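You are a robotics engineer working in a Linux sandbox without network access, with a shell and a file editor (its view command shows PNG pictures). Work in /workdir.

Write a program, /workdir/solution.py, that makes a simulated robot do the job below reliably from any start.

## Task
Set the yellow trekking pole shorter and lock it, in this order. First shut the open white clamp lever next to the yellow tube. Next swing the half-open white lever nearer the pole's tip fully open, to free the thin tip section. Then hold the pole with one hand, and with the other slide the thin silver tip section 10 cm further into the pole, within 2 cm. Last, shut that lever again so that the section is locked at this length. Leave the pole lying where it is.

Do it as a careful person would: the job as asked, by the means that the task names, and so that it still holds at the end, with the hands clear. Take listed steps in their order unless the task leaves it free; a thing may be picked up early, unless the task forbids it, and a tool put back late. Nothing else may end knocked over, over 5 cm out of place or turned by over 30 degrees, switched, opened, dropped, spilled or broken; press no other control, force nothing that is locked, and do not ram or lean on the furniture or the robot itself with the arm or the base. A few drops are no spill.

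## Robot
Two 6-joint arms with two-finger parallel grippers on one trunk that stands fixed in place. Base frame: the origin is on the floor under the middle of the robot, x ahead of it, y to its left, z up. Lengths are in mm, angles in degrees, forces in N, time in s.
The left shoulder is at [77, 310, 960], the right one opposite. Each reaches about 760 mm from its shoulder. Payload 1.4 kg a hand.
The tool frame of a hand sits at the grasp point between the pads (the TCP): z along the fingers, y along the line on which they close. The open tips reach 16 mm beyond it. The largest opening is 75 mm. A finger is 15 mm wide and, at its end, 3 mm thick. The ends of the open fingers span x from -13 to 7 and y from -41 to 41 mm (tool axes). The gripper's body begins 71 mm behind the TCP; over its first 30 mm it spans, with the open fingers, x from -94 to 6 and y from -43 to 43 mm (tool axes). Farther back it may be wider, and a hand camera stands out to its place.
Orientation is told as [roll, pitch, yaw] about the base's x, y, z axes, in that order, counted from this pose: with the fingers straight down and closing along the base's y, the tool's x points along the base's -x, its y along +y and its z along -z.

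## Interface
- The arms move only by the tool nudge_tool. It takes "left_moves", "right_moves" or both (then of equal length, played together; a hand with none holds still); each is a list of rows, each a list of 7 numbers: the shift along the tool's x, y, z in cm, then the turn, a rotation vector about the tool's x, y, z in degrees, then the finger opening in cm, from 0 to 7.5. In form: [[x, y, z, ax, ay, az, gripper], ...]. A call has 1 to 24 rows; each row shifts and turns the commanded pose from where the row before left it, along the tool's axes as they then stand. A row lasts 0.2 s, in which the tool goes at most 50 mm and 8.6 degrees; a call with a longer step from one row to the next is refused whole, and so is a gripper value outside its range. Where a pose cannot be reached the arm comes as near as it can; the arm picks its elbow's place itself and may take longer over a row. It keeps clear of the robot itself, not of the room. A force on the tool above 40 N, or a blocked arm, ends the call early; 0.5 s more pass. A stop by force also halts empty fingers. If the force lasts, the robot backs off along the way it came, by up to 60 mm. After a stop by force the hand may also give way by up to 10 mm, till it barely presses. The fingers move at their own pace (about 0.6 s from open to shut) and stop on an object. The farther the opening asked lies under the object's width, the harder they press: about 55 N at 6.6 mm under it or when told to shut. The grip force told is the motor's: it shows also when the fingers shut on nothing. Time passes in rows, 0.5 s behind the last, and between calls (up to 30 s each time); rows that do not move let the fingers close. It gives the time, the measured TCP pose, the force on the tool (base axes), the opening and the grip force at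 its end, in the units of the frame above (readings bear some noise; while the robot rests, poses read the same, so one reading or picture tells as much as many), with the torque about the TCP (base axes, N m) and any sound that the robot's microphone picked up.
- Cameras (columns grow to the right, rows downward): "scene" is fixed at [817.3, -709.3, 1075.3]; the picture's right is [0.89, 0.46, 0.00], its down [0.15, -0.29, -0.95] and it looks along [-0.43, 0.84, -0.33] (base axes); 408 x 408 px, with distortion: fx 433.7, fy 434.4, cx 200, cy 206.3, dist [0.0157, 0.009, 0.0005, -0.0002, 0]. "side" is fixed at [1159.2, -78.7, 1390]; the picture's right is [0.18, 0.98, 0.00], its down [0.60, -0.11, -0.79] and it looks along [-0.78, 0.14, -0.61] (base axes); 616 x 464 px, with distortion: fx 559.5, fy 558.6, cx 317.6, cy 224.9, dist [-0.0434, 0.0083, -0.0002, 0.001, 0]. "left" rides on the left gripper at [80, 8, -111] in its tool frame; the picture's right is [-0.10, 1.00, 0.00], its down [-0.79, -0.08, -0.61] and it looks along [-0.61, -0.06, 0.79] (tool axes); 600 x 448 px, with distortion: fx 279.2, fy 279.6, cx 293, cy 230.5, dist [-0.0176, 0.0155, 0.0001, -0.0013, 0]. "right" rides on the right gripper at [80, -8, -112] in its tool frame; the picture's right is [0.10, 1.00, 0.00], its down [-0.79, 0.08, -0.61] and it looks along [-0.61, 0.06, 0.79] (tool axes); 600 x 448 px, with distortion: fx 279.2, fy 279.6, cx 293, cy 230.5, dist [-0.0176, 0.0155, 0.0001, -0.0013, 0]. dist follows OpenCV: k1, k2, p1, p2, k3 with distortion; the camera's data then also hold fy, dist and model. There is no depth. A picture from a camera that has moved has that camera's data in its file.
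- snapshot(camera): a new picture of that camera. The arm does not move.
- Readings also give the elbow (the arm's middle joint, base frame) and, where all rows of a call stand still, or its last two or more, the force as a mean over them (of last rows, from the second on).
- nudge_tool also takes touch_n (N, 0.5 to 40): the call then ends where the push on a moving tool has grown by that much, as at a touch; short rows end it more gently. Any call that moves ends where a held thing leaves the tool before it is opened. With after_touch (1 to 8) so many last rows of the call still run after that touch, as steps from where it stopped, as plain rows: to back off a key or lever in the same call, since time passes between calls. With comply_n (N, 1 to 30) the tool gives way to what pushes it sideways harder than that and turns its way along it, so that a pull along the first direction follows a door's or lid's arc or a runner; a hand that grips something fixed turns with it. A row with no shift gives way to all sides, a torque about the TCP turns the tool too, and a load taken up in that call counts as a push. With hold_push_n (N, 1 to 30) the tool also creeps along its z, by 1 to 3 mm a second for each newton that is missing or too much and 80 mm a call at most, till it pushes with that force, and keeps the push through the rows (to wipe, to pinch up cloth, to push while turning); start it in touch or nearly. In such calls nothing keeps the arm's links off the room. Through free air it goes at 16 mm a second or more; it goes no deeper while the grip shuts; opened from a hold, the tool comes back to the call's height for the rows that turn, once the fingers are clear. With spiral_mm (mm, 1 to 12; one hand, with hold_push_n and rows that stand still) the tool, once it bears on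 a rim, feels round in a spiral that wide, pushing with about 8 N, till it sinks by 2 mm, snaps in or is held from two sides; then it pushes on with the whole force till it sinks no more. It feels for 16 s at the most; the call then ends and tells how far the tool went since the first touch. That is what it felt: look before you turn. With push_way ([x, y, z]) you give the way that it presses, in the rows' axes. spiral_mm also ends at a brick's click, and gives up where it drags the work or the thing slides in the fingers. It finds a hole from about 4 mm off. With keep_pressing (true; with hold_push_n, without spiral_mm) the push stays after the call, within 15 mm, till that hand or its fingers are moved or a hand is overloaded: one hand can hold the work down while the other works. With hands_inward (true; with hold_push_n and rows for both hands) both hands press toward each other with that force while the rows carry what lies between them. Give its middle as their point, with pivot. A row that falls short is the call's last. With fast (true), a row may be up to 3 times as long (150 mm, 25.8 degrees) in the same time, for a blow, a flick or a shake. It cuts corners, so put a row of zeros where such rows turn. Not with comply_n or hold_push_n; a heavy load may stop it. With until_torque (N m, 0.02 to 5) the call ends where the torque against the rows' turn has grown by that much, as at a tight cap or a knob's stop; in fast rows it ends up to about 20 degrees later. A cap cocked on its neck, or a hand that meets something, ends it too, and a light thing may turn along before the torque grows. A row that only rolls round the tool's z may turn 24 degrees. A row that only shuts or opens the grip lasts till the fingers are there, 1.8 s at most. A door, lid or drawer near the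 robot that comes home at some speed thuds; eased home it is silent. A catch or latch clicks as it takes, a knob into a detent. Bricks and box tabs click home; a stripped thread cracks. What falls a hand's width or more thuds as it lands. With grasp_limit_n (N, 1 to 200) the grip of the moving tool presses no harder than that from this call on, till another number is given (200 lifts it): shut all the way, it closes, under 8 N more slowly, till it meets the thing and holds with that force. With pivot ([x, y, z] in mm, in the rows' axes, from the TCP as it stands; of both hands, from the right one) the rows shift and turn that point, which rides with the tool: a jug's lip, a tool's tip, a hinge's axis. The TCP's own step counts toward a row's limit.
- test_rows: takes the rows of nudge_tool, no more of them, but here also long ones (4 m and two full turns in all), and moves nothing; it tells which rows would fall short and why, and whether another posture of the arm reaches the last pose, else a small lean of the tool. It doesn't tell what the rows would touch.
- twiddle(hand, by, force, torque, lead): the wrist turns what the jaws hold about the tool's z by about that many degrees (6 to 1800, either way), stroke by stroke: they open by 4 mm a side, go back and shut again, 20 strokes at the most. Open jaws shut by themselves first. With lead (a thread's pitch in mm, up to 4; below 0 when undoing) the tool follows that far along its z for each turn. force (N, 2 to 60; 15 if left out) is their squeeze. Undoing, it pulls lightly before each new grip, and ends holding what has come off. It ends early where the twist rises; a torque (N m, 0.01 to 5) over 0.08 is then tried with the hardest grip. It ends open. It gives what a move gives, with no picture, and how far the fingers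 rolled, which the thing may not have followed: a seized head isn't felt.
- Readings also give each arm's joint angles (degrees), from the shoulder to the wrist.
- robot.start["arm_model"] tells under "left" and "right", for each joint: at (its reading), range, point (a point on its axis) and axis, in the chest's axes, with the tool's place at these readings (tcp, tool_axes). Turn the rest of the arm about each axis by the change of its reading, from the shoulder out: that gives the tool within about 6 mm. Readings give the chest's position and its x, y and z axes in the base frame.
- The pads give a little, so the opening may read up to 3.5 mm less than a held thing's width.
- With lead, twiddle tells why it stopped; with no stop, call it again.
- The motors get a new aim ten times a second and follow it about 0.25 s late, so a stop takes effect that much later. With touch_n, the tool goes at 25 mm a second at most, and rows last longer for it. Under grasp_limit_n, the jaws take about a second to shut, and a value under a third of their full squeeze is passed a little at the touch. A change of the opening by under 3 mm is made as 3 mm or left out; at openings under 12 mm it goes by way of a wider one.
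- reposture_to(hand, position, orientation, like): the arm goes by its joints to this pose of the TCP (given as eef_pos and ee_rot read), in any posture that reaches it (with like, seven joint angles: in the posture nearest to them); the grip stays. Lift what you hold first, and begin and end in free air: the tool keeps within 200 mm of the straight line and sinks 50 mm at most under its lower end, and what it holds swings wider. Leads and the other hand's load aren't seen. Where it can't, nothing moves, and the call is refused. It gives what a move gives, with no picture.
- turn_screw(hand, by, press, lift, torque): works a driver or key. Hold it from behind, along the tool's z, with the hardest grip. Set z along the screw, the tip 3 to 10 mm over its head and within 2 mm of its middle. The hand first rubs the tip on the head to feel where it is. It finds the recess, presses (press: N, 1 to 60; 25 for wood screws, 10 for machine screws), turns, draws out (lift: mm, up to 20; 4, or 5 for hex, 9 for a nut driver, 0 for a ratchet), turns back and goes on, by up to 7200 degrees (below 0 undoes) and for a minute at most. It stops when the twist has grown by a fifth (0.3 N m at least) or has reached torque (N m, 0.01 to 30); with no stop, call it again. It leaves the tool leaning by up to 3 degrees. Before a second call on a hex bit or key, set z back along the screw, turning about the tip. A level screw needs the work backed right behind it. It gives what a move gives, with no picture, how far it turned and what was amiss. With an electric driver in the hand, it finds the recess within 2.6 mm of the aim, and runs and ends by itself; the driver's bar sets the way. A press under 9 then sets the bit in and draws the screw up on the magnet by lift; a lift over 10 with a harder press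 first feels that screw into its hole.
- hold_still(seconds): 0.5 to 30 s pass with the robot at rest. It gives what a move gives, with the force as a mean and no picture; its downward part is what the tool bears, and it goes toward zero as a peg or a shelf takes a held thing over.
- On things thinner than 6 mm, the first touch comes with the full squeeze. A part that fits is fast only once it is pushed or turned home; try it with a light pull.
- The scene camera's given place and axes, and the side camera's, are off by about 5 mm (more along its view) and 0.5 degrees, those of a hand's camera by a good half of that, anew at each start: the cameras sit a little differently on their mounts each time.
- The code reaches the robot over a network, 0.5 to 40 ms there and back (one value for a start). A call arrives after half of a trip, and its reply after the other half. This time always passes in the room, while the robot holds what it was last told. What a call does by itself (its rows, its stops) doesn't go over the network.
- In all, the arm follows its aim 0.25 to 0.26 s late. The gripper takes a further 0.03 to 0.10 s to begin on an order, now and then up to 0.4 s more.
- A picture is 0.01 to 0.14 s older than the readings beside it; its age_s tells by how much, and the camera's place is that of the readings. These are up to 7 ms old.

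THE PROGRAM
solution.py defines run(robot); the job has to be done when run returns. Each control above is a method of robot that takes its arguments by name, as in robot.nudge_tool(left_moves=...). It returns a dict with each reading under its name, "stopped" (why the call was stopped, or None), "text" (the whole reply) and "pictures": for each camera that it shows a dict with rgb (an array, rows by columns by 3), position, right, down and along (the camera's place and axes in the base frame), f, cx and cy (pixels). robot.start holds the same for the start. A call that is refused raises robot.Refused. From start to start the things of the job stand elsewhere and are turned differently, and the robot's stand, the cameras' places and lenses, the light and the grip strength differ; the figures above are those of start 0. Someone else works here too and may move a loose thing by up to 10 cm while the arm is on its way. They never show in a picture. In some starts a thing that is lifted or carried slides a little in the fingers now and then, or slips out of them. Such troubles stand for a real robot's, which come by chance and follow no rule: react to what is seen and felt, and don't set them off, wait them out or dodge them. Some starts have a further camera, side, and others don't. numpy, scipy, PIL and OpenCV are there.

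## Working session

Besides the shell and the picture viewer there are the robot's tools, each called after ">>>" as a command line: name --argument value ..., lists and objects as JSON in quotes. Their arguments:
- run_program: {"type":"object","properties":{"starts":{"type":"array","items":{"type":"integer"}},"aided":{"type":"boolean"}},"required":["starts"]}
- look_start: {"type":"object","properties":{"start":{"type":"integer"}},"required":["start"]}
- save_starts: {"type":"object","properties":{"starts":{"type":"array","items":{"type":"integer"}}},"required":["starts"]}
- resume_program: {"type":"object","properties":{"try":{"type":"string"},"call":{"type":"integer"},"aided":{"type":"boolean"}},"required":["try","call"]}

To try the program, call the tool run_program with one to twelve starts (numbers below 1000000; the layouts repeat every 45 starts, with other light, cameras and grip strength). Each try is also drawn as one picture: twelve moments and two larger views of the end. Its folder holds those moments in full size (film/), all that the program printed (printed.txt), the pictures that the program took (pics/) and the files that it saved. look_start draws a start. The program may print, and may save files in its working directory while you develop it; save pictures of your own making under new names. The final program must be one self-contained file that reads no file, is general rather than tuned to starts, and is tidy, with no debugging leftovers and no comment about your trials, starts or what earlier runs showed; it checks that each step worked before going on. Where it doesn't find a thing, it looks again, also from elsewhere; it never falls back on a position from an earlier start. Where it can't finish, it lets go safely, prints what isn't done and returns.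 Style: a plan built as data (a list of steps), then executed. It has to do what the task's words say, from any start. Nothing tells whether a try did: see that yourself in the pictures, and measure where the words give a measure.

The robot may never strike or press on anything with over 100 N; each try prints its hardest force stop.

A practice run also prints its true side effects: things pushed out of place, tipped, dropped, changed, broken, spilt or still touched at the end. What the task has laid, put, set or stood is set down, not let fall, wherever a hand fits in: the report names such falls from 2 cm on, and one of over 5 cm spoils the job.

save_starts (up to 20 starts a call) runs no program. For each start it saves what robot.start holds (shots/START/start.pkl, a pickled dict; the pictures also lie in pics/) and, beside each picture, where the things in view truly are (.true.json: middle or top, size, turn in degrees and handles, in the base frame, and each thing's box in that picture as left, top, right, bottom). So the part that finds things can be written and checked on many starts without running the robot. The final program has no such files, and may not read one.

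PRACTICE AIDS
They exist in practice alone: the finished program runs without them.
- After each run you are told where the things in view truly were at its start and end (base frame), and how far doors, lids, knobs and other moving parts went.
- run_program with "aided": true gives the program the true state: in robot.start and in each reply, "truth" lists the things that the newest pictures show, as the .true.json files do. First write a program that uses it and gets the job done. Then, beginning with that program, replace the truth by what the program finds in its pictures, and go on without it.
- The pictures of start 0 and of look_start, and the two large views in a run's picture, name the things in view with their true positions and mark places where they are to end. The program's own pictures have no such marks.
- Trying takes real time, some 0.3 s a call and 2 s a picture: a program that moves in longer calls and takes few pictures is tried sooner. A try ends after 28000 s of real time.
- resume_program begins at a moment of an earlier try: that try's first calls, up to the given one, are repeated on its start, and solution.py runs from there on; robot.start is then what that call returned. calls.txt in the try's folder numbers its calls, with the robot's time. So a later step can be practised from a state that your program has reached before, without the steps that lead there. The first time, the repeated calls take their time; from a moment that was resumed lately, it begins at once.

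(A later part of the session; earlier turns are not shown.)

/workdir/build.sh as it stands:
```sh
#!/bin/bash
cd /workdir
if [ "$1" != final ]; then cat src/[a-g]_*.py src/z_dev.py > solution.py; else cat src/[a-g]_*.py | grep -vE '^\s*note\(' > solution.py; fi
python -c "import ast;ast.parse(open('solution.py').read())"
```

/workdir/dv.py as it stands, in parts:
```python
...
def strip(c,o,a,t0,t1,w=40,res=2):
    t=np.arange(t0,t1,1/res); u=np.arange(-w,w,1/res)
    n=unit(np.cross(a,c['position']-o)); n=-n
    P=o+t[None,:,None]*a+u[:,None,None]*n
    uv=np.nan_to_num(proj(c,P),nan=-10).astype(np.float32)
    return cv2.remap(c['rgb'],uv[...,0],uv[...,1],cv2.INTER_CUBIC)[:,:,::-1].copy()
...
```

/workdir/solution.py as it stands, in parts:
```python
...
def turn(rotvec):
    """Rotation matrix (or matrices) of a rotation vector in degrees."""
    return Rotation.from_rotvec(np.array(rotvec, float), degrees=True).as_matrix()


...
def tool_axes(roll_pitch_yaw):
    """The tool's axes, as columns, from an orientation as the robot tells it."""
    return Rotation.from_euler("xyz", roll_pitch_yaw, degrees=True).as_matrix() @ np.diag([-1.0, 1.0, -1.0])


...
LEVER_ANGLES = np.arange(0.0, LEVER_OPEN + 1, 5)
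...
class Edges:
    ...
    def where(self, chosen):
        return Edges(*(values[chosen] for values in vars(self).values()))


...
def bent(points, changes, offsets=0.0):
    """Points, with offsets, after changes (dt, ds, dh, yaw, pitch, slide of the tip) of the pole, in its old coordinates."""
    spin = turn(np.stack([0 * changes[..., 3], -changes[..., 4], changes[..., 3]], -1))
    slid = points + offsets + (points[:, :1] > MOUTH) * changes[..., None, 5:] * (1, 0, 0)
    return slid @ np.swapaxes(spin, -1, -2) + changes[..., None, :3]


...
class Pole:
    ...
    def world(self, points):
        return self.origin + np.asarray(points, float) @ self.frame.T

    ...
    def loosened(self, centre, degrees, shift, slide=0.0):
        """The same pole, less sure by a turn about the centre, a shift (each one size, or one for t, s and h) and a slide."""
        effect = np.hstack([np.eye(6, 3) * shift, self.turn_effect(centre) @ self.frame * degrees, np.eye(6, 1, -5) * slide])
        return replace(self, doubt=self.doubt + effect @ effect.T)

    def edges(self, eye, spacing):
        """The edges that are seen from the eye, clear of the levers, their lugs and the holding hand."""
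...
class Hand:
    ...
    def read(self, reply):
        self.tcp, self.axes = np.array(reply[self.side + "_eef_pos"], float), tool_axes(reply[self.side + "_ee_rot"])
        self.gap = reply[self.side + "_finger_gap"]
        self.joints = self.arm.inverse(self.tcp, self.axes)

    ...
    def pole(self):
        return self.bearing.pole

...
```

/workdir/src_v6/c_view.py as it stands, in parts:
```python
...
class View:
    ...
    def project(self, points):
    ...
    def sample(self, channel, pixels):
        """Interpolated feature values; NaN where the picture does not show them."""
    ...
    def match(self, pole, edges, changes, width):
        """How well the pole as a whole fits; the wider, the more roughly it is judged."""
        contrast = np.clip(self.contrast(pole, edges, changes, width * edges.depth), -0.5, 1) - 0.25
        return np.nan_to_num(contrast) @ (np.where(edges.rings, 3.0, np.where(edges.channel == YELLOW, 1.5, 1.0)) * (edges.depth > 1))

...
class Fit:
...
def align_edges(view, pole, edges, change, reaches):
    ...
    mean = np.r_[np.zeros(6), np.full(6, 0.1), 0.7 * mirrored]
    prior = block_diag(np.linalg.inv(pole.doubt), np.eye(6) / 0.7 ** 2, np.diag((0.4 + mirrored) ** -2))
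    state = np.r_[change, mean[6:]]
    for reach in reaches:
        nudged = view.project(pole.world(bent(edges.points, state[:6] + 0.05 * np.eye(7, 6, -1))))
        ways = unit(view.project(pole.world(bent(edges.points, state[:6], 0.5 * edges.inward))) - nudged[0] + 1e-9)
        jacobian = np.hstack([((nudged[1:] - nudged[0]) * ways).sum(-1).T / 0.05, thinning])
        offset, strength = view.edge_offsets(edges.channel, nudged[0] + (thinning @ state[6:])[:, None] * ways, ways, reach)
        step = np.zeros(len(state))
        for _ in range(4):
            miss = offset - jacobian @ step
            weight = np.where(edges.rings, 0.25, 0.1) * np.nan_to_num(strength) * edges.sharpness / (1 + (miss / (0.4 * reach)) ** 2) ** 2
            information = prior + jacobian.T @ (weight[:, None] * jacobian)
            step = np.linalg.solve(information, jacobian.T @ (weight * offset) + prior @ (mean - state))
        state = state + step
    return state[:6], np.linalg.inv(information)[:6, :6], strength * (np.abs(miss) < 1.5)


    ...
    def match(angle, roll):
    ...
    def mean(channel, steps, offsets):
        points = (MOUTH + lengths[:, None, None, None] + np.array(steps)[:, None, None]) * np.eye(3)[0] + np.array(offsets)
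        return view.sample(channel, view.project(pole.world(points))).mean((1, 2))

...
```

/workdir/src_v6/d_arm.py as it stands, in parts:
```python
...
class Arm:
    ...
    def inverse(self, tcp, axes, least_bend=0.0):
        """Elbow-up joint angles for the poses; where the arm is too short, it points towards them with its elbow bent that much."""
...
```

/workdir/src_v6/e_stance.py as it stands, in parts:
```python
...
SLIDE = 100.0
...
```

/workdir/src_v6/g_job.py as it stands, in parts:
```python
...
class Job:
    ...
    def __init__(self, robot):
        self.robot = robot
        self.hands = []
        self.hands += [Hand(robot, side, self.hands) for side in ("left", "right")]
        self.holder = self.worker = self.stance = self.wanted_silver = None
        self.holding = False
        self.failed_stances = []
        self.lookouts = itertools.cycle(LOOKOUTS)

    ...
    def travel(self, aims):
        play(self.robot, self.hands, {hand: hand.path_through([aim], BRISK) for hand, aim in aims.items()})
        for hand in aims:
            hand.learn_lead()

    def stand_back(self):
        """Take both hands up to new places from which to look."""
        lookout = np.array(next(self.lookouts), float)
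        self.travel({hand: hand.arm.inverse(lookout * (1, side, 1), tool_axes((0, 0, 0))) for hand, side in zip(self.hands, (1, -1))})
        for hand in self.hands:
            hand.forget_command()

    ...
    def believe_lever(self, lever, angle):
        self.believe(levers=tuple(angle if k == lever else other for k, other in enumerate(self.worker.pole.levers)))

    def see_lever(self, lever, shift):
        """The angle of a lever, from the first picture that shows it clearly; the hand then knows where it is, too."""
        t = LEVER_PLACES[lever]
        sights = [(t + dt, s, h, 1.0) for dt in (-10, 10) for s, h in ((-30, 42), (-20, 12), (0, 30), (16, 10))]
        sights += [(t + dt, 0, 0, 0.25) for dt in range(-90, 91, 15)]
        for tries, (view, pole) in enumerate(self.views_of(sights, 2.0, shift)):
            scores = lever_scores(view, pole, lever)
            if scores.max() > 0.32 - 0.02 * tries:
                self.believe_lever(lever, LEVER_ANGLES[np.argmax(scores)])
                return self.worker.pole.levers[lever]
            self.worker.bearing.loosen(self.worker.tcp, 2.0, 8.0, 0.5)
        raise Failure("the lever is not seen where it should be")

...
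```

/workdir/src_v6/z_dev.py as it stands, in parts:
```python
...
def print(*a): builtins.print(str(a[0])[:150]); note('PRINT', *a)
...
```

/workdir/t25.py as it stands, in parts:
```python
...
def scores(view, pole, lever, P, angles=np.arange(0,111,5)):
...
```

>>> run_program --starts '[171,140]' --aided true

```text
start 171: the program ran to its end; ended at 538 s after 323 calls; force stops 0; side effects: none; picture: runs/031_start171/film.png
truly, at the start (base frame, mm): pole eight upper lever middle [584.0, -11.0, 742.0], turned to 110.0 degrees (shut 0.0, open 110.0); pole eight lower lever middle [583.0, 136.0, 742.0], turned to 60.0 degrees (shut 0.0, open 110.0); number eight trekking pole middle [557.0, -239.0, 728.0], turned 87.0 degrees; pole eight lower section middle [571.0, 175.0, 721.0], slid to 200.0 (shut 0.0, open 330.0); wrist strap middle [545.0, -449.0, 725.0]; tool drawer middle [538.0, -288.0, 593.0], slid to 0.0 (shut 0.0, open 300.0); pole eight lower thumb nut middle [587.0, 135.0, 711.0], turned to 360.0 degrees (shut 0.0, open 540.0)
truly, at the end (base frame, mm): pole eight upper lever middle [577.0, -12.0, 735.0], turned to -0.0 degrees (shut 0.0, open 110.0); pole eight lower lever middle [587.0, 135.0, 734.0], turned to -0.0 degrees (shut 0.0, open 110.0); number eight trekking pole middle [557.0, -240.0, 728.0], turned 86.0 degrees; pole eight lower section middle [575.0, 76.0, 721.0], slid to 102.1 (shut 0.0, open 330.0); pole eight lower thumb nut middle [596.0, 133.0, 711.0], turned to 360.0 degrees (shut 0.0, open 540.0); number one trekking pole middle [725.0, 234.0, 732.0], turned 92.0 degrees; number two trekking pole middle [765.0, 237.0, 732.0], turned 92.0 degrees; number three trekking pole middle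 [802.0, 242.0, 733.0], turned 92.0 degrees; pole eight middle section middle [568.0, -42.0, 722.0], slid to 100.0 (shut 0.0, open 340.0); tool drawer middle [538.0, -288.0, 593.0], slid to 0.0 (shut 0.0, open 300.0); wrist strap middle [540.0, -449.0, 725.0]; wrist strap middle [768.0, 31.0, 730.0]; number four trekking pole middle [842.0, 239.0, 735.0], turned 92.0 degrees; wrist strap middle [729.0, -57.0, 715.0]; number five trekking pole middle [882.0, 255.0, 733.0], turned 92.0 degrees; wrist strap middle [845.0, 36.0, 730.0]
truly, parts that move: pole eight upper lever turns from 0 (shut) to 110 (open) degrees: 110 at the start, -0 to 110 on the way, -0 at the end; pole eight lower lever turns from 0 (shut) to 110 (open) degrees: 60 at the start, -0 to 110 on the way, -0 at the end; pole eight lower section slides from 0 (shut) to 330 (open) mm: 200 at the start, 102.1 to 200 on the way, 102.1 at the end; tool drawer slides from 0 (shut) to 300 (open) mm: 0 at the start, 0 to 0 on the way, 0 at the end; pole eight lower thumb nut turns from 0 (shut) to 540 (open) degrees: 360 at the start, 360 to 360 on the way, 360 at the end; pole eight middle section slides from 0 (shut) to 340 (open) mm: 100 at the start, 100 to 100 on the way, 100 at the end; pole three middle section slides from 0 (shut) to 340 (open) mm: 0 at the start, 0 to 0 on the way, 0 at the end; pole one middle section slides from 0 (shut) to 340 (open) mm: 27 at the start, 27 to 27 on the way, 27 at the end
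Could not take hold of the pole: the right camera does not show the pole where it should be
Could not open the lower lever: the lever is not seen where it should be
The pole is set shorter and locked.

start 140: the program ran to its end; ended at 448 s after 275 calls; force stops 0; side effects: none; picture: runs/031_start140/film.png
truly, at the start (base frame, mm): pole eight upper lever middle [498.0, -60.0, 742.0], turned to 110.0 degrees (shut 0.0, open 110.0); pole eight lower lever middle [465.0, 83.0, 741.0], turned to 60.0 degrees (shut 0.0, open 110.0); number eight trekking pole middle [520.0, -288.0, 729.0], turned 100.0 degrees; pole eight lower section middle [445.0, 119.0, 720.0], slid to 200.0 (shut 0.0, open 330.0); pole eight middle section middle [483.0, -94.0, 721.0], slid to 100.0 (shut 0.0, open 340.0); wrist strap middle [555.0, -495.0, 726.0]
truly, at the end (base frame, mm): pole eight upper lever middle [492.0, -65.0, 734.0], turned to -0.0 degrees (shut 0.0, open 110.0); pole eight lower lever middle [468.0, 80.0, 734.0], turned to -0.0 degrees (shut 0.0, open 110.0); number eight trekking pole middle [524.0, -292.0, 729.0], turned 99.0 degrees; pole eight lower section middle [470.0, 20.0, 721.0], slid to 102.4 (shut 0.0, open 330.0); pole eight middle section middle [489.0, -97.0, 721.0], slid to 100.0 (shut 0.0, open 340.0); pole eight upper thumb nut middle [501.0, -64.0, 711.0], turned to 360.1 degrees (shut 0.0, open 540.0); wrist strap middle [556.0, -499.0, 726.0]; wrist strap middle [693.0, -479.0, 715.0]; wrist strap middle [714.0, -562.0, 716.0]; wrist strap middle [781.0, -518.0, 730.0]; wrist strap middle [726.0, -636.0, 716.0]; wrist strap middle [786.0, -595.0, 730.0]
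truly, parts that move: pole eight upper lever turns from 0 (shut) to 110 (open) degrees: 110 at the start, -0 to 110 on the way, -0 at the end; pole eight lower lever turns from 0 (shut) to 110 (open) degrees: 60 at the start, -0 to 110 on the way, -0 at the end; pole eight lower section slides from 0 (shut) to 330 (open) mm: 200 at the start, 102.4 to 200 on the way, 102.4 at the end; pole eight middle section slides from 0 (shut) to 340 (open) mm: 100 at the start, 100 to 100 on the way, 100 at the end; tool drawer slides from 0 (shut) to 300 (open) mm: 0 at the start, 0 to 0 on the way, 0 at the end; pole eight upper thumb nut turns from 0 (shut) to 540 (open) degrees: 360 at the start, 360 to 360.1 on the way, 360.1 at the end; pole eight lower thumb nut turns from 0 (shut) to 540 (open) degrees: 360 at the start, 360 to 360 on the way, 360 at the end
Could not shut the upper lever: the lever is not seen where it should be
The pole is set shorter and locked.
```

```bash
cd /workdir; cp -r src src_v6; f=runs/031_start171/log.txt; n=$(grep -n '== open the lower' $f | head -1 | cut -d: -f1); sed -n "$n,+60p" $f | grep -E "LOOK|LEVER|OPEN|STANCE|PRINT" | head -24 | cut -c1-130; echo; grep -E "LOOK|LEVER|PRINT|FAULT|GRIP" runs/031_start140/log.txt | head -20 | cut -c1-130
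```

```text
   STANCE 147.0 c 1.5 x -0.3 0.8 -0.5 z 0.0 -0.5 -0.9
136 l LOOK m=54 sh=0.71 jump -1.0 -0.4 0.5 sd 7.9 10.8 9.7 skew -1.2 -1.1 -1.2 [-0 60 200 100] 
   STANCE 147.0 c 1.5 x -0.3 0.8 -0.5 z 0.0 -0.5 -0.9
138 l LOOK m=38 sh=0.63 jump 3.0 -0.9 0.2 sd 2.5 3.3 3.0 skew -0.9 -0.4 -1.5 [-0 60 200 100] 
   LEVER 1 55.0 0.17 [-0 60 200 100] view -0.1 0.7 0.7
140 l LOOK m=66 sh=0.78 jump -0.6 -0.8 -2.1 sd 9.3 11.7 11.2 skew -0.9 -0.6 -1.5 [-0 60 200 100] 
   LEVER 1 60.0 0.27 [-0 60 200 100] view 0.4 0.7 0.6
142 l LOOK m=53 sh=0.80 jump 0.1 -0.1 2.4 sd 10.2 14.1 13.5 skew -0.7 -0.7 -1.3 [-0 60 200 100] 
   LEVER 1 55.0 0.22 [-0 60 200 100] view -0.4 0.5 0.7
144 l LOOK m=84 sh=0.52 jump -1.2 2.4 -0.0 sd 9.7 10.2 10.0 skew -0.8 -0.6 -1.2 [-0 60 200 100] 
   LEVER 1 55.0 0.18 [-0 60 200 100] view -0.2 0.8 0.6
146 l LOOK m=60 sh=0.67 jump 1.4 -0.5 1.7 sd 9.9 11.2 10.3 skew -0.9 -0.8 -1.5 [-0 60 200 100] 
   LEVER 1 60.0 0.21 [-0 60 200 100] view -0.4 0.6 0.7
PRINT Could not open the lower lever: the lever is not seen where it should be
160 r LOOK m=39 sh=0.91 jump -2.7 -0.2 9.2 sd 15.2 19.0 18.4 skew -0.1 0.2 -1.6 [-0 60 200 100] 
162 r LOOK m=43 sh=0.90 jump 0.7 -0.5 1.8 sd 7.3 6.8 14.5 skew 0.0 0.2 -1.6 [-0 60 200 100] 
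165 r LOOK m=33 sh=0.71 jump 0.9 1.3 -2.1 sd 5.8 4.7 12.2 skew -0.6 0.4 -1.6 [-0 60 200 100] 
   STANCE 147.0 c 1.6 x 0.5 0.7 -0.4 z -0.2 -0.4 -0.9
179 l LOOK m=69 sh=0.52 jump -12.2 -0.4 2.0 sd 15.8 17.4 16.2 skew 0.0 -1.3 -1.0 [-0 60 200 100] 
   STANCE 147.0 c 1.5 x 0.5 0.8 -0.4 z -0.1 -0.4 -0.9
181 l LOOK m=107 sh=0.68 jump -0.4 1.7 -0.9 sd 3.3 4.5 4.1 skew -0.5 -0.6 -0.8 [-0 60 200 100] 
   LEVER 1 60.0 0.23 [-0 60 200 100] view 0.5 0.5 0.7
183 l LOOK m=74 sh=0.70 jump 2.2 -0.1 -1.6 sd 9.2 11.3 11.0 skew -0.6 -0.7 -0.8 [-0 60 200 100] 
   LEVER 1 60.0 0.40 [-0 60 200 100] view 0.6 0.2 0.7

FAULT (-80, 20)
7 r LOOK m=6 sh=0.43 jump -3.2 11.9 3.9 sd 15.0 18.0 17.5 skew 0.8 0.1 1.1 [110 60 200 100] 
9 r LOOK m=9 sh=0.35 jump -2.6 -1.0 3.0 sd 11.6 6.6 13.5 skew 0.9 0.1 1.1 [110 60 200 100] 
12 r LOOK m=12 sh=0.35 jump -1.2 -0.9 1.0 sd 10.1 5.0 10.8 skew 1.2 0.1 1.1 [110 60 200 100] 
   GRIP -0.2 -0.8 2.1 0.0 0.0 -1.0
   GRIPPED -0.1 0.9 1.0 17.5
26 l LOOK m=-13 sh=0.17 jump 0.0 0.0 0.0 sd 15.6 15.7 14.4 skew 0.0 0.0 0.0 [110 60 200 100] FAIL
28 l LOOK m=5 sh=0.25 jump 0.0 0.0 0.0 sd 15.7 16.5 15.7 skew 0.0 0.0 0.0 [110 60 200 100] FAIL
30 l LOOK m=21 sh=0.40 jump 48.6 -5.5 -1.7 sd 16.7 17.6 17.4 skew -0.3 -2.8 4.0 [110 60 200 100] 
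   LEVER 0 20.0 0.30 [110 60 200 100] view 0.5 0.6 0.5
32 l LOOK m=24 sh=0.35 jump 16.3 9.2 -13.4 sd 11.5 12.8 13.6 skew -1.5 -2.6 2.3 [110 60 200 100] 
   LEVER 0 110.0 0.06 [110 60 200 100] view 0.3 0.5 0.8
34 l LOOK m=4 sh=0.16 jump 0.0 0.0 0.0 sd 9.5 9.6 10.2 skew -1.5 -2.6 2.3 [110 60 200 100] FAIL
36 l LOOK m=-8 sh=0.14 jump 0.0 0.0 0.0 sd 10.4 10.3 11.7 skew -1.5 -2.6 2.3 [110 60 200 100] FAIL
PRINT Could not shut the upper lever: the lever is not seen where it should be
51 r LOOK m=44 sh=0.99 jump 1.8 -2.7 8.2 sd 15.0 19.0 18.5 skew -0.2 -0.3 1.7 [110 60 200 100] 
53 r LOOK m=43 sh=0.97 jump 1.6 -1.9 1.9 sd 7.2 6.5 14.8 skew 0.0 -0.5 1.7 [110 60 200 100] 
56 r LOOK m=33 sh=0.78 jump 1.0 -2.2 -1.3 sd 6.0 4.8 12.5 skew 0.9 -0.4 1.6 [110 60 200 100] 
   GRIP -0.5 -1.7 0.6 0.0 0.0 -1.0
   GRIPPED -1.2 -1.1 0.3 17.5
```

```bash
cd /workdir && python - <<'E'
import glob,re,numpy as np
R=[]
for f in sorted(glob.glob('runs/0[23]*/log.txt')):
    if '031_start140' in f: continue
    for x in open(f):
        m=re.match(r'\s+LEVER (\d) (\S+) (\S+) \[(\S+) (\S+).*view (\S+) (\S+) (\S+)',x)
        if m:
            k=int(m[1]); tr=abs(float(m[4+k].strip(']'))); R.append((tr,float(m[2]),float(m[3]),*map(float,m.groups()[5:])))
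R=np.array(R); print(len(R))
for name,lo,hi in (('0',0,3),('10-30',3,31),('40',31,50),('60',50,70),('110',100,111)):
    Q=R[(R[:,0]>=lo)&(R[:,0]<hi)]
    print(name)
    for sl,sh in ((-1,-0.15),(-0.15,0.25),(0.25,0.45),(0.45,1)):
        out=f'  s {sl:5.2f}..{sh:4.2f}'
        for tl,th in ((0,0.35),(0.35,0.55),(0.55,1)):
            q=Q[(Q[:,4]>sl)&(Q[:,4]<=sh)&(abs(Q[:,3])>=tl)&(abs(Q[:,3])<th)]
            out+=f' | n={len(q):2d} '+(f'sc {q[:,2].mean():.2f} min {q[:,2].min():.2f} err {np.abs(q[:,1]-q[:,0]).max():3.0f}' if len(q) else ' '*24)
        print(out)
print(R[np.abs(R[:,1]-R[:,0])>12])
E
```

```text
415
0
  s -1.00..-0.15 | n= 1 sc 0.49 min 0.49 err   0 | n=16 sc 0.48 min 0.41 err   5 | n=14 sc 0.44 min 0.30 err  19
  s -0.15..0.25 | n= 1 sc 0.50 min 0.50 err   0 | n=10 sc 0.51 min 0.43 err   5 | n=36 sc 0.45 min 0.17 err  40
  s  0.25..0.45 | n= 3 sc 0.49 min 0.48 err  10 | n= 5 sc 0.49 min 0.39 err   0 | n=10 sc 0.41 min 0.21 err  30
  s  0.45..1.00 | n=11 sc 0.41 min -0.07 err  40 | n=14 sc 0.51 min 0.09 err   0 | n= 7 sc 0.45 min -0.03 err  35
10-30
  s -1.00..-0.15 | n= 1 sc 0.51 min 0.51 err   8 | n= 2 sc 0.45 min 0.44 err   9 | n= 2 sc 0.30 min 0.25 err  20
  s -0.15..0.25 | n= 0                          | n= 3 sc 0.49 min 0.49 err   8 | n= 6 sc 0.42 min 0.25 err  15
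  s  0.25..0.45 | n= 1 sc 0.53 min 0.53 err   5 | n= 2 sc 0.55 min 0.50 err   6 | n= 1 sc 0.45 min 0.45 err   5
  s  0.45..1.00 | n= 3 sc 0.59 min 0.53 err   9 | n= 7 sc 0.57 min 0.46 err   8 | n= 0                         
40
  s -1.00..-0.15 | n= 1 sc 0.32 min 0.32 err   3 | n=20 sc 0.48 min 0.37 err  13 | n= 8 sc 0.47 min 0.26 err   7
  s -0.15..0.25 | n= 1 sc 0.52 min 0.52 err  11 | n= 9 sc 0.50 min 0.38 err  10 | n=40 sc 0.50 min 0.25 err   8
  s  0.25..0.45 | n= 1 sc 0.57 min 0.57 err   5 | n= 8 sc 0.56 min 0.45 err  10 | n= 9 sc 0.42 min 0.19 err   9
  s  0.45..1.00 | n= 9 sc 0.52 min 0.18 err  14 | n=11 sc 0.46 min 0.27 err   5 | n= 6 sc 0.29 min 0.10 err   2
60
  s -1.00..-0.15 | n= 2 sc 0.50 min 0.49 err   5 | n=10 sc 0.46 min 0.39 err   5 | n= 0                         
  s -0.15..0.25 | n= 1 sc 0.41 min 0.41 err   1 | n= 1 sc 0.43 min 0.43 err   5 | n= 5 sc 0.36 min 0.28 err   1
  s  0.25..0.45 | n= 0                          | n= 3 sc 0.47 min 0.39 err   5 | n= 5 sc 0.30 min 0.23 err   5
  s  0.45..1.00 | n= 6 sc 0.23 min 0.17 err   5 | n= 6 sc 0.24 min 0.20 err   5 | n= 0                         
110
  s -1.00..-0.15 | n= 1 sc 0.24 min 0.24 err   0 | n=26 sc 0.50 min 0.38 err   0 | n= 3 sc 0.49 min 0.28 err   0
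  s -0.15..0.25 | n= 1 sc 0.40 min 0.40 err   0 | n= 4 sc 0.33 min 0.25 err   0 | n=19 sc 0.38 min 0.24 err   5
  s  0.25..0.45 | n= 0                          | n= 9 sc 0.39 min 0.33 err   5 | n= 8 sc 0.33 min 0.27 err   0
  s  0.45..1.00 | n=10 sc 0.45 min 0.29 err  10 | n= 7 sc 0.36 min 0.25 err  10 | n= 9 sc 0.35 min 0.23 err   0
[[ 0.0e+00  3.0e+01  2.1e-01  6.0e-01  3.0e-01  8.0e-01]
 [ 0.0e+00  4.0e+01  1.7e-01  8.0e-01  2.0e-01  6.0e-01]
 [ 0.0e+00  3.5e+01 -3.0e-02  6.0e-01  5.0e-01  6.0e-01]
 [ 0.0e+00  2.5e+01  2.4e-01  7.0e-01  3.0e-01  6.0e-01]
 [ 2.0e+01  4.0e+01  2.5e-01  7.0e-01 -3.0e-01  6.0e-01]
 [ 2.0e+01  3.5e+01  2.5e-01  9.0e-01 -1.0e-01  5.0e-01]
 [ 2.0e+01  3.5e+01  3.4e-01  7.0e-01 -4.0e-01  6.0e-01]
 [ 1.0e+00  2.0e+01  3.0e-01  7.0e-01 -3.0e-01  6.0e-01]
 [ 3.8e+01  2.5e+01  4.8e-01  4.0e-01 -6.0e-01  7.0e-01]
 [ 0.0e+00  4.0e+01 -7.0e-02 -2.0e-01  5.0e-01  8.0e-01]
 [ 4.4e+01  3.0e+01  1.8e-01  3.0e-01  8.0e-01  5.0e-01]]
```

```bash
cd /workdir && python - <<'E'
p='src/g_job.py'; s=open(p).read()
def rep(a,b):
    global s
    assert s.count(a)==1,(a,s.count(a)); s=s.replace(a,b)
rep("""            if scores.max() > 0.32 - 0.02 * tries:
                self.believe_lever(lever, LEVER_ANGLES[np.argmax(scores)])
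                return self.worker.pole.levers[lever]
""","""            angle = LEVER_ANGLES[np.argmax(scores)]
            as_expected = abs(angle - pole.levers[lever]) <= 5
            if scores.max() > (0.25 if as_expected else 0.32) - 0.02 * tries:
                self.believe_lever(lever, angle)
                return angle
""")
open(p,'w').write(s)
E
./build.sh final; wc solution.py; python -m pyflakes solution.py 2>&1 | head; python - <<'E'
import ast,re,collections
src=open('/workdir/solution.py').read(); T=ast.parse(src)
words=collections.Counter(re.findall(r'[A-Za-z_]\w*',src))
defs=set()
for n in ast.walk(T):
    if isinstance(n,(ast.FunctionDef,ast.ClassDef)): defs.add(n.name)
    if isinstance(n,ast.Name) and isinstance(n.ctx,ast.Store): defs.add(n.id)
    if isinstance(n,ast.Attribute) and isinstance(n.ctx,ast.Store): defs.add(n.attr)
    if isinstance(n,ast.alias): defs.add(n.asname or n.name)
print('once:',[d for d in defs if words[d]==1])
for f in ast.walk(T):
    if isinstance(f,ast.FunctionDef):
        st={n.id for n in ast.walk(f) if isinstance(n,ast.Name) and isinstance(n.ctx,ast.Store)}|{a.arg for a in f.args.args}
        ld={n.id for n in ast.walk(f) if isinstance(n,ast.Name) and isinstance(n.ctx,ast.Load)}
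        if st-ld-{'_','self'}: print(f.name,st-ld-{'_','self'})
print(max(map(len,src.split('\n'))), sum(len(l)>130 for l in src.split('\n')))
E
grep -nE "note|peek|print\(|open\(|truth|r1\(" solution.py
```

```text
 1324  8835 70537 solution.py
python3.13: No module named pyflakes
once: []
148 16
1197:    def swing_open(self, lever):
1211:            self.swing_open(lever)
1283:                print(f"Trouble in withdrawing: {trouble}")
1295:                print(f"Could not {step.name}: {trouble}")
1322:            print("Not done: " + "; ".join(step.name for step in PLAN[done:]))
1324:    print("The pole is set shorter and locked.")
```

```bash
cd /workdir && awk 'length>130 {print FILENAME":"FNR": "$0}' src/[a-g]_*.py
```

```text
src/c_view.py:65:         inner, outer = (self.sample(edges.channel, self.project(pole.world(bent(edges.points, changes, k * step)))) for k in (1, -1))
src/c_view.py:71:         return np.nan_to_num(contrast) @ (np.where(edges.rings, 3.0, np.where(edges.channel == YELLOW, 1.5, 1.0)) * (edges.depth > 1))
src/c_view.py:86:         """A function that tells how exactly the colour borders, scale marks and levers fit, for changes with the base's outline."""
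src/c_view.py:130:     changes = np.vstack([rng.multivariate_normal(mean, 1.5 * doubt, samples), rng.multivariate_normal(hint, 0.1 * doubt, samples // 4)])
src/c_view.py:167:             weight = np.where(edges.rings, 0.25, 0.1) * np.nan_to_num(strength) * edges.sharpness / (1 + (miss / (0.4 * reach)) ** 2) ** 2
src/c_view.py:191:     return Fit(fitted, change, match, np.nansum(found) / max(np.isfinite(found).sum(), 40), np.nansum(found[edges.channel == YELLOW]))
src/c_view.py:214:                     guesses.append(replace(pole, doubt=np.outer(sight, sight)).loosened(ends.mean(0), (0, tilt, 3), (8, 4, 4), 4.0))
src/c_view.py:258:     ring = sum(np.tanh(2 * (mean(DARK, steps, face) - mean(DARK, -steps, face))) for steps in (np.arange(1, 4), np.arange(2, 12), np.arange(4, 30)))
src/d_arm.py:57:         """Elbow-up joint angles for the poses; where the arm is too short, it points towards them with its elbow bent that much."""
src/d_arm.py:71:         bend, q4, q5 = Rotation.from_matrix(basis.T @ back @ spin @ turn(skew * basis[:, 1]) @ basis).as_euler("XYZ", degrees=True).T
src/e_stance.py:56: SLIDING = grip_action({MOUTH + 45: 0.5, MOUTH + 60: 0, MOUTH + 72: 0.1, MOUTH + 85: 0.3}, [-5, SLIDE], [(LEVER_PLACES[LOWER], -12, 32, 38)])
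src/e_stance.py:82:             + sum(shortfall(gap_between(hand, np.array([[*pole.world(ball[:3]), ball[3]]])), 0, 5) for ball in action.keep_off)).max(-1)
src/f_hand.py:28:         offset = offset + np.linalg.solve(jacobian.T @ (weight[:, None] * jacobian) + np.eye(3) / 16, jacobian.T @ (weight * miss) - offset / 16)
src/f_hand.py:189:         """Correct the bearing from a new picture; the pole may have shifted that much. Gives the picture and the pole in it, or None."""
src/g_job.py:57:         self.travel({hand: hand.arm.inverse(lookout * (1, side, 1), tool_axes((0, 0, 0))) for hand, side in zip(self.hands, (1, -1))})
src/g_job.py:245:         """Lay the lever over, then press it, a little harder each time, until it has borne the whole force and is seen to be shut."""
```

```bash
cd /workdir && python - <<'E'
def edit(p,pairs):
    s=open(p).read()
    for a,b in pairs:
        assert s.count(a)==1,(p,a,s.count(a)); s=s.replace(a,b)
    open(p,'w').write(s)
edit('src/c_view.py',[
("""        inner, outer = (self.sample(edges.channel, self.project(pole.world(bent(edges.points, changes, k * step)))) for k in (1, -1))
        return inner - outer
""","""        inner, outer = (self.project(pole.world(bent(edges.points, changes, k * step))) for k in (1, -1))
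        return self.sample(edges.channel, inner) - self.sample(edges.channel, outer)
"""),
("""        return np.nan_to_num(contrast) @ (np.where(edges.rings, 3.0, np.where(edges.channel == YELLOW, 1.5, 1.0)) * (edges.depth > 1))
""","""        worth = np.where(edges.rings, 3.0, np.where(edges.channel == YELLOW, 1.5, 1.0)) * (edges.depth > 1)
        return np.nan_to_num(contrast) @ worth
"""),
("A function that tells how exactly the colour borders, scale marks and levers fit, for changes with the base's outline.",
 "A function telling how well the colour borders, scale marks and levers fit, for changes with the base's outline."),
("""1.5 * doubt, samples), rng.multivariate_normal(hint""","""1.5 * doubt, samples),
                         rng.multivariate_normal(hint"""),
("""        step = np.zeros(len(state))
""","""        trust, step = np.where(edges.rings, 0.25, 0.1) * np.nan_to_num(strength) * edges.sharpness, np.zeros(len(state))
"""),
("weight = np.where(edges.rings, 0.25, 0.1) * np.nan_to_num(strength) * edges.sharpness / (1","weight = trust / (1"),
("""    return Fit(fitted, change, match, np.nansum(found) / max(np.isfinite(found).sum(), 40), np.nansum""",
 """    share = np.nansum(found) / max(np.isfinite(found).sum(), 40)
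    return Fit(fitted, change, match, share, np.nansum"""),
("""                    guesses.append(replace(pole, doubt=np.outer(sight, sight)).loosened(""",
 """                    pole = replace(pole, doubt=np.outer(sight, sight))
                    guesses.append(pole.loosened("""),
("""-steps, face))) for steps in""","""-steps, face)))
               for steps in"""),
])
edit('src/d_arm.py',[
("Elbow-up joint angles for the poses; where the arm is too short, it points towards them with its elbow bent that much.",
 "Elbow-up joint angles for the poses; an arm that is too short points at them with its elbow bent that much."),
("""        bend, q4, q5 = Rotation.from_matrix(basis.T @ back @ spin @ turn(skew * basis[:, 1]) @ basis).as_euler(""",
 """        wrist_turn = Rotation.from_matrix(basis.T @ back @ spin @ turn(skew * basis[:, 1]) @ basis)
        bend, q4, q5 = wrist_turn.as_euler("""),
])
edit('src/e_stance.py',[
("0.3}, [-5, SLIDE], [(LEVER","0.3}, [-5, SLIDE],\n                      [(LEVER"),
("""0, 5) for ball in action.keep_off))""","""0, 5)
                  for ball in action.keep_off))"""),
])
edit('src/f_hand.py',[
("""        offset = offset + np.linalg.solve(jacobian.T @ (weight[:, None] * jacobian) + np.eye(3) / 16, jacobian""",
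 """        information = jacobian.T @ (weight[:, None] * jacobian) + np.eye(3) / 16
        offset = offset + np.linalg.solve(information, jacobian"""),
('''Correct the bearing from a new picture; the pole may have shifted that much. Gives the picture and the pole in it, or None."""''',
 '''Correct the bearing from a new picture; the pole may have shifted that much.

        Gives the picture and the pole in it, or None if the pole does not fit it.
        """'''),
])
edit('src/g_job.py',[
("""        lookout = np.array(next(self.lookouts), float)
        self.travel({hand: hand.arm.inverse(lookout * (1, side, 1), tool_axes((0, 0, 0))) for""",
 """        lookout, down = np.array(next(self.lookouts), float), tool_axes((0, 0, 0))
        self.travel({hand: hand.arm.inverse(lookout * (1, side, 1), down) for"""),
("Lay the lever over, then press it, a little harder each time, until it has borne the whole force and is seen to be shut.",
 "Lay the lever over and press it, a little harder each time, until it has borne the whole force and is seen shut."),
("self.holder = self.worker = self.stance = self.wanted_silver = None","self.holder = self.worker = self.stance = self.wanted_silver = None"),
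])
E
./build.sh final; awk 'length>130' solution.py | wc -l; export OMP_NUM_THREADS=1; timeout 200 python t3.py 7 9; cp -r src src_v7; cp solution.py final_v7.py
```

```text
0
 7 | e=[ 9 -8 12] a=[0 0] dot=1 sil=204 7s | e=[ 10 -12  12] a=[0 0] dot=1 sil=203 6s True
 8 | e=[ 7 -1  2] a=[0 0] dot=1 sil=203 8s | e=[7 0 1] a=[1 0] dot=1 sil=204 6s True
```

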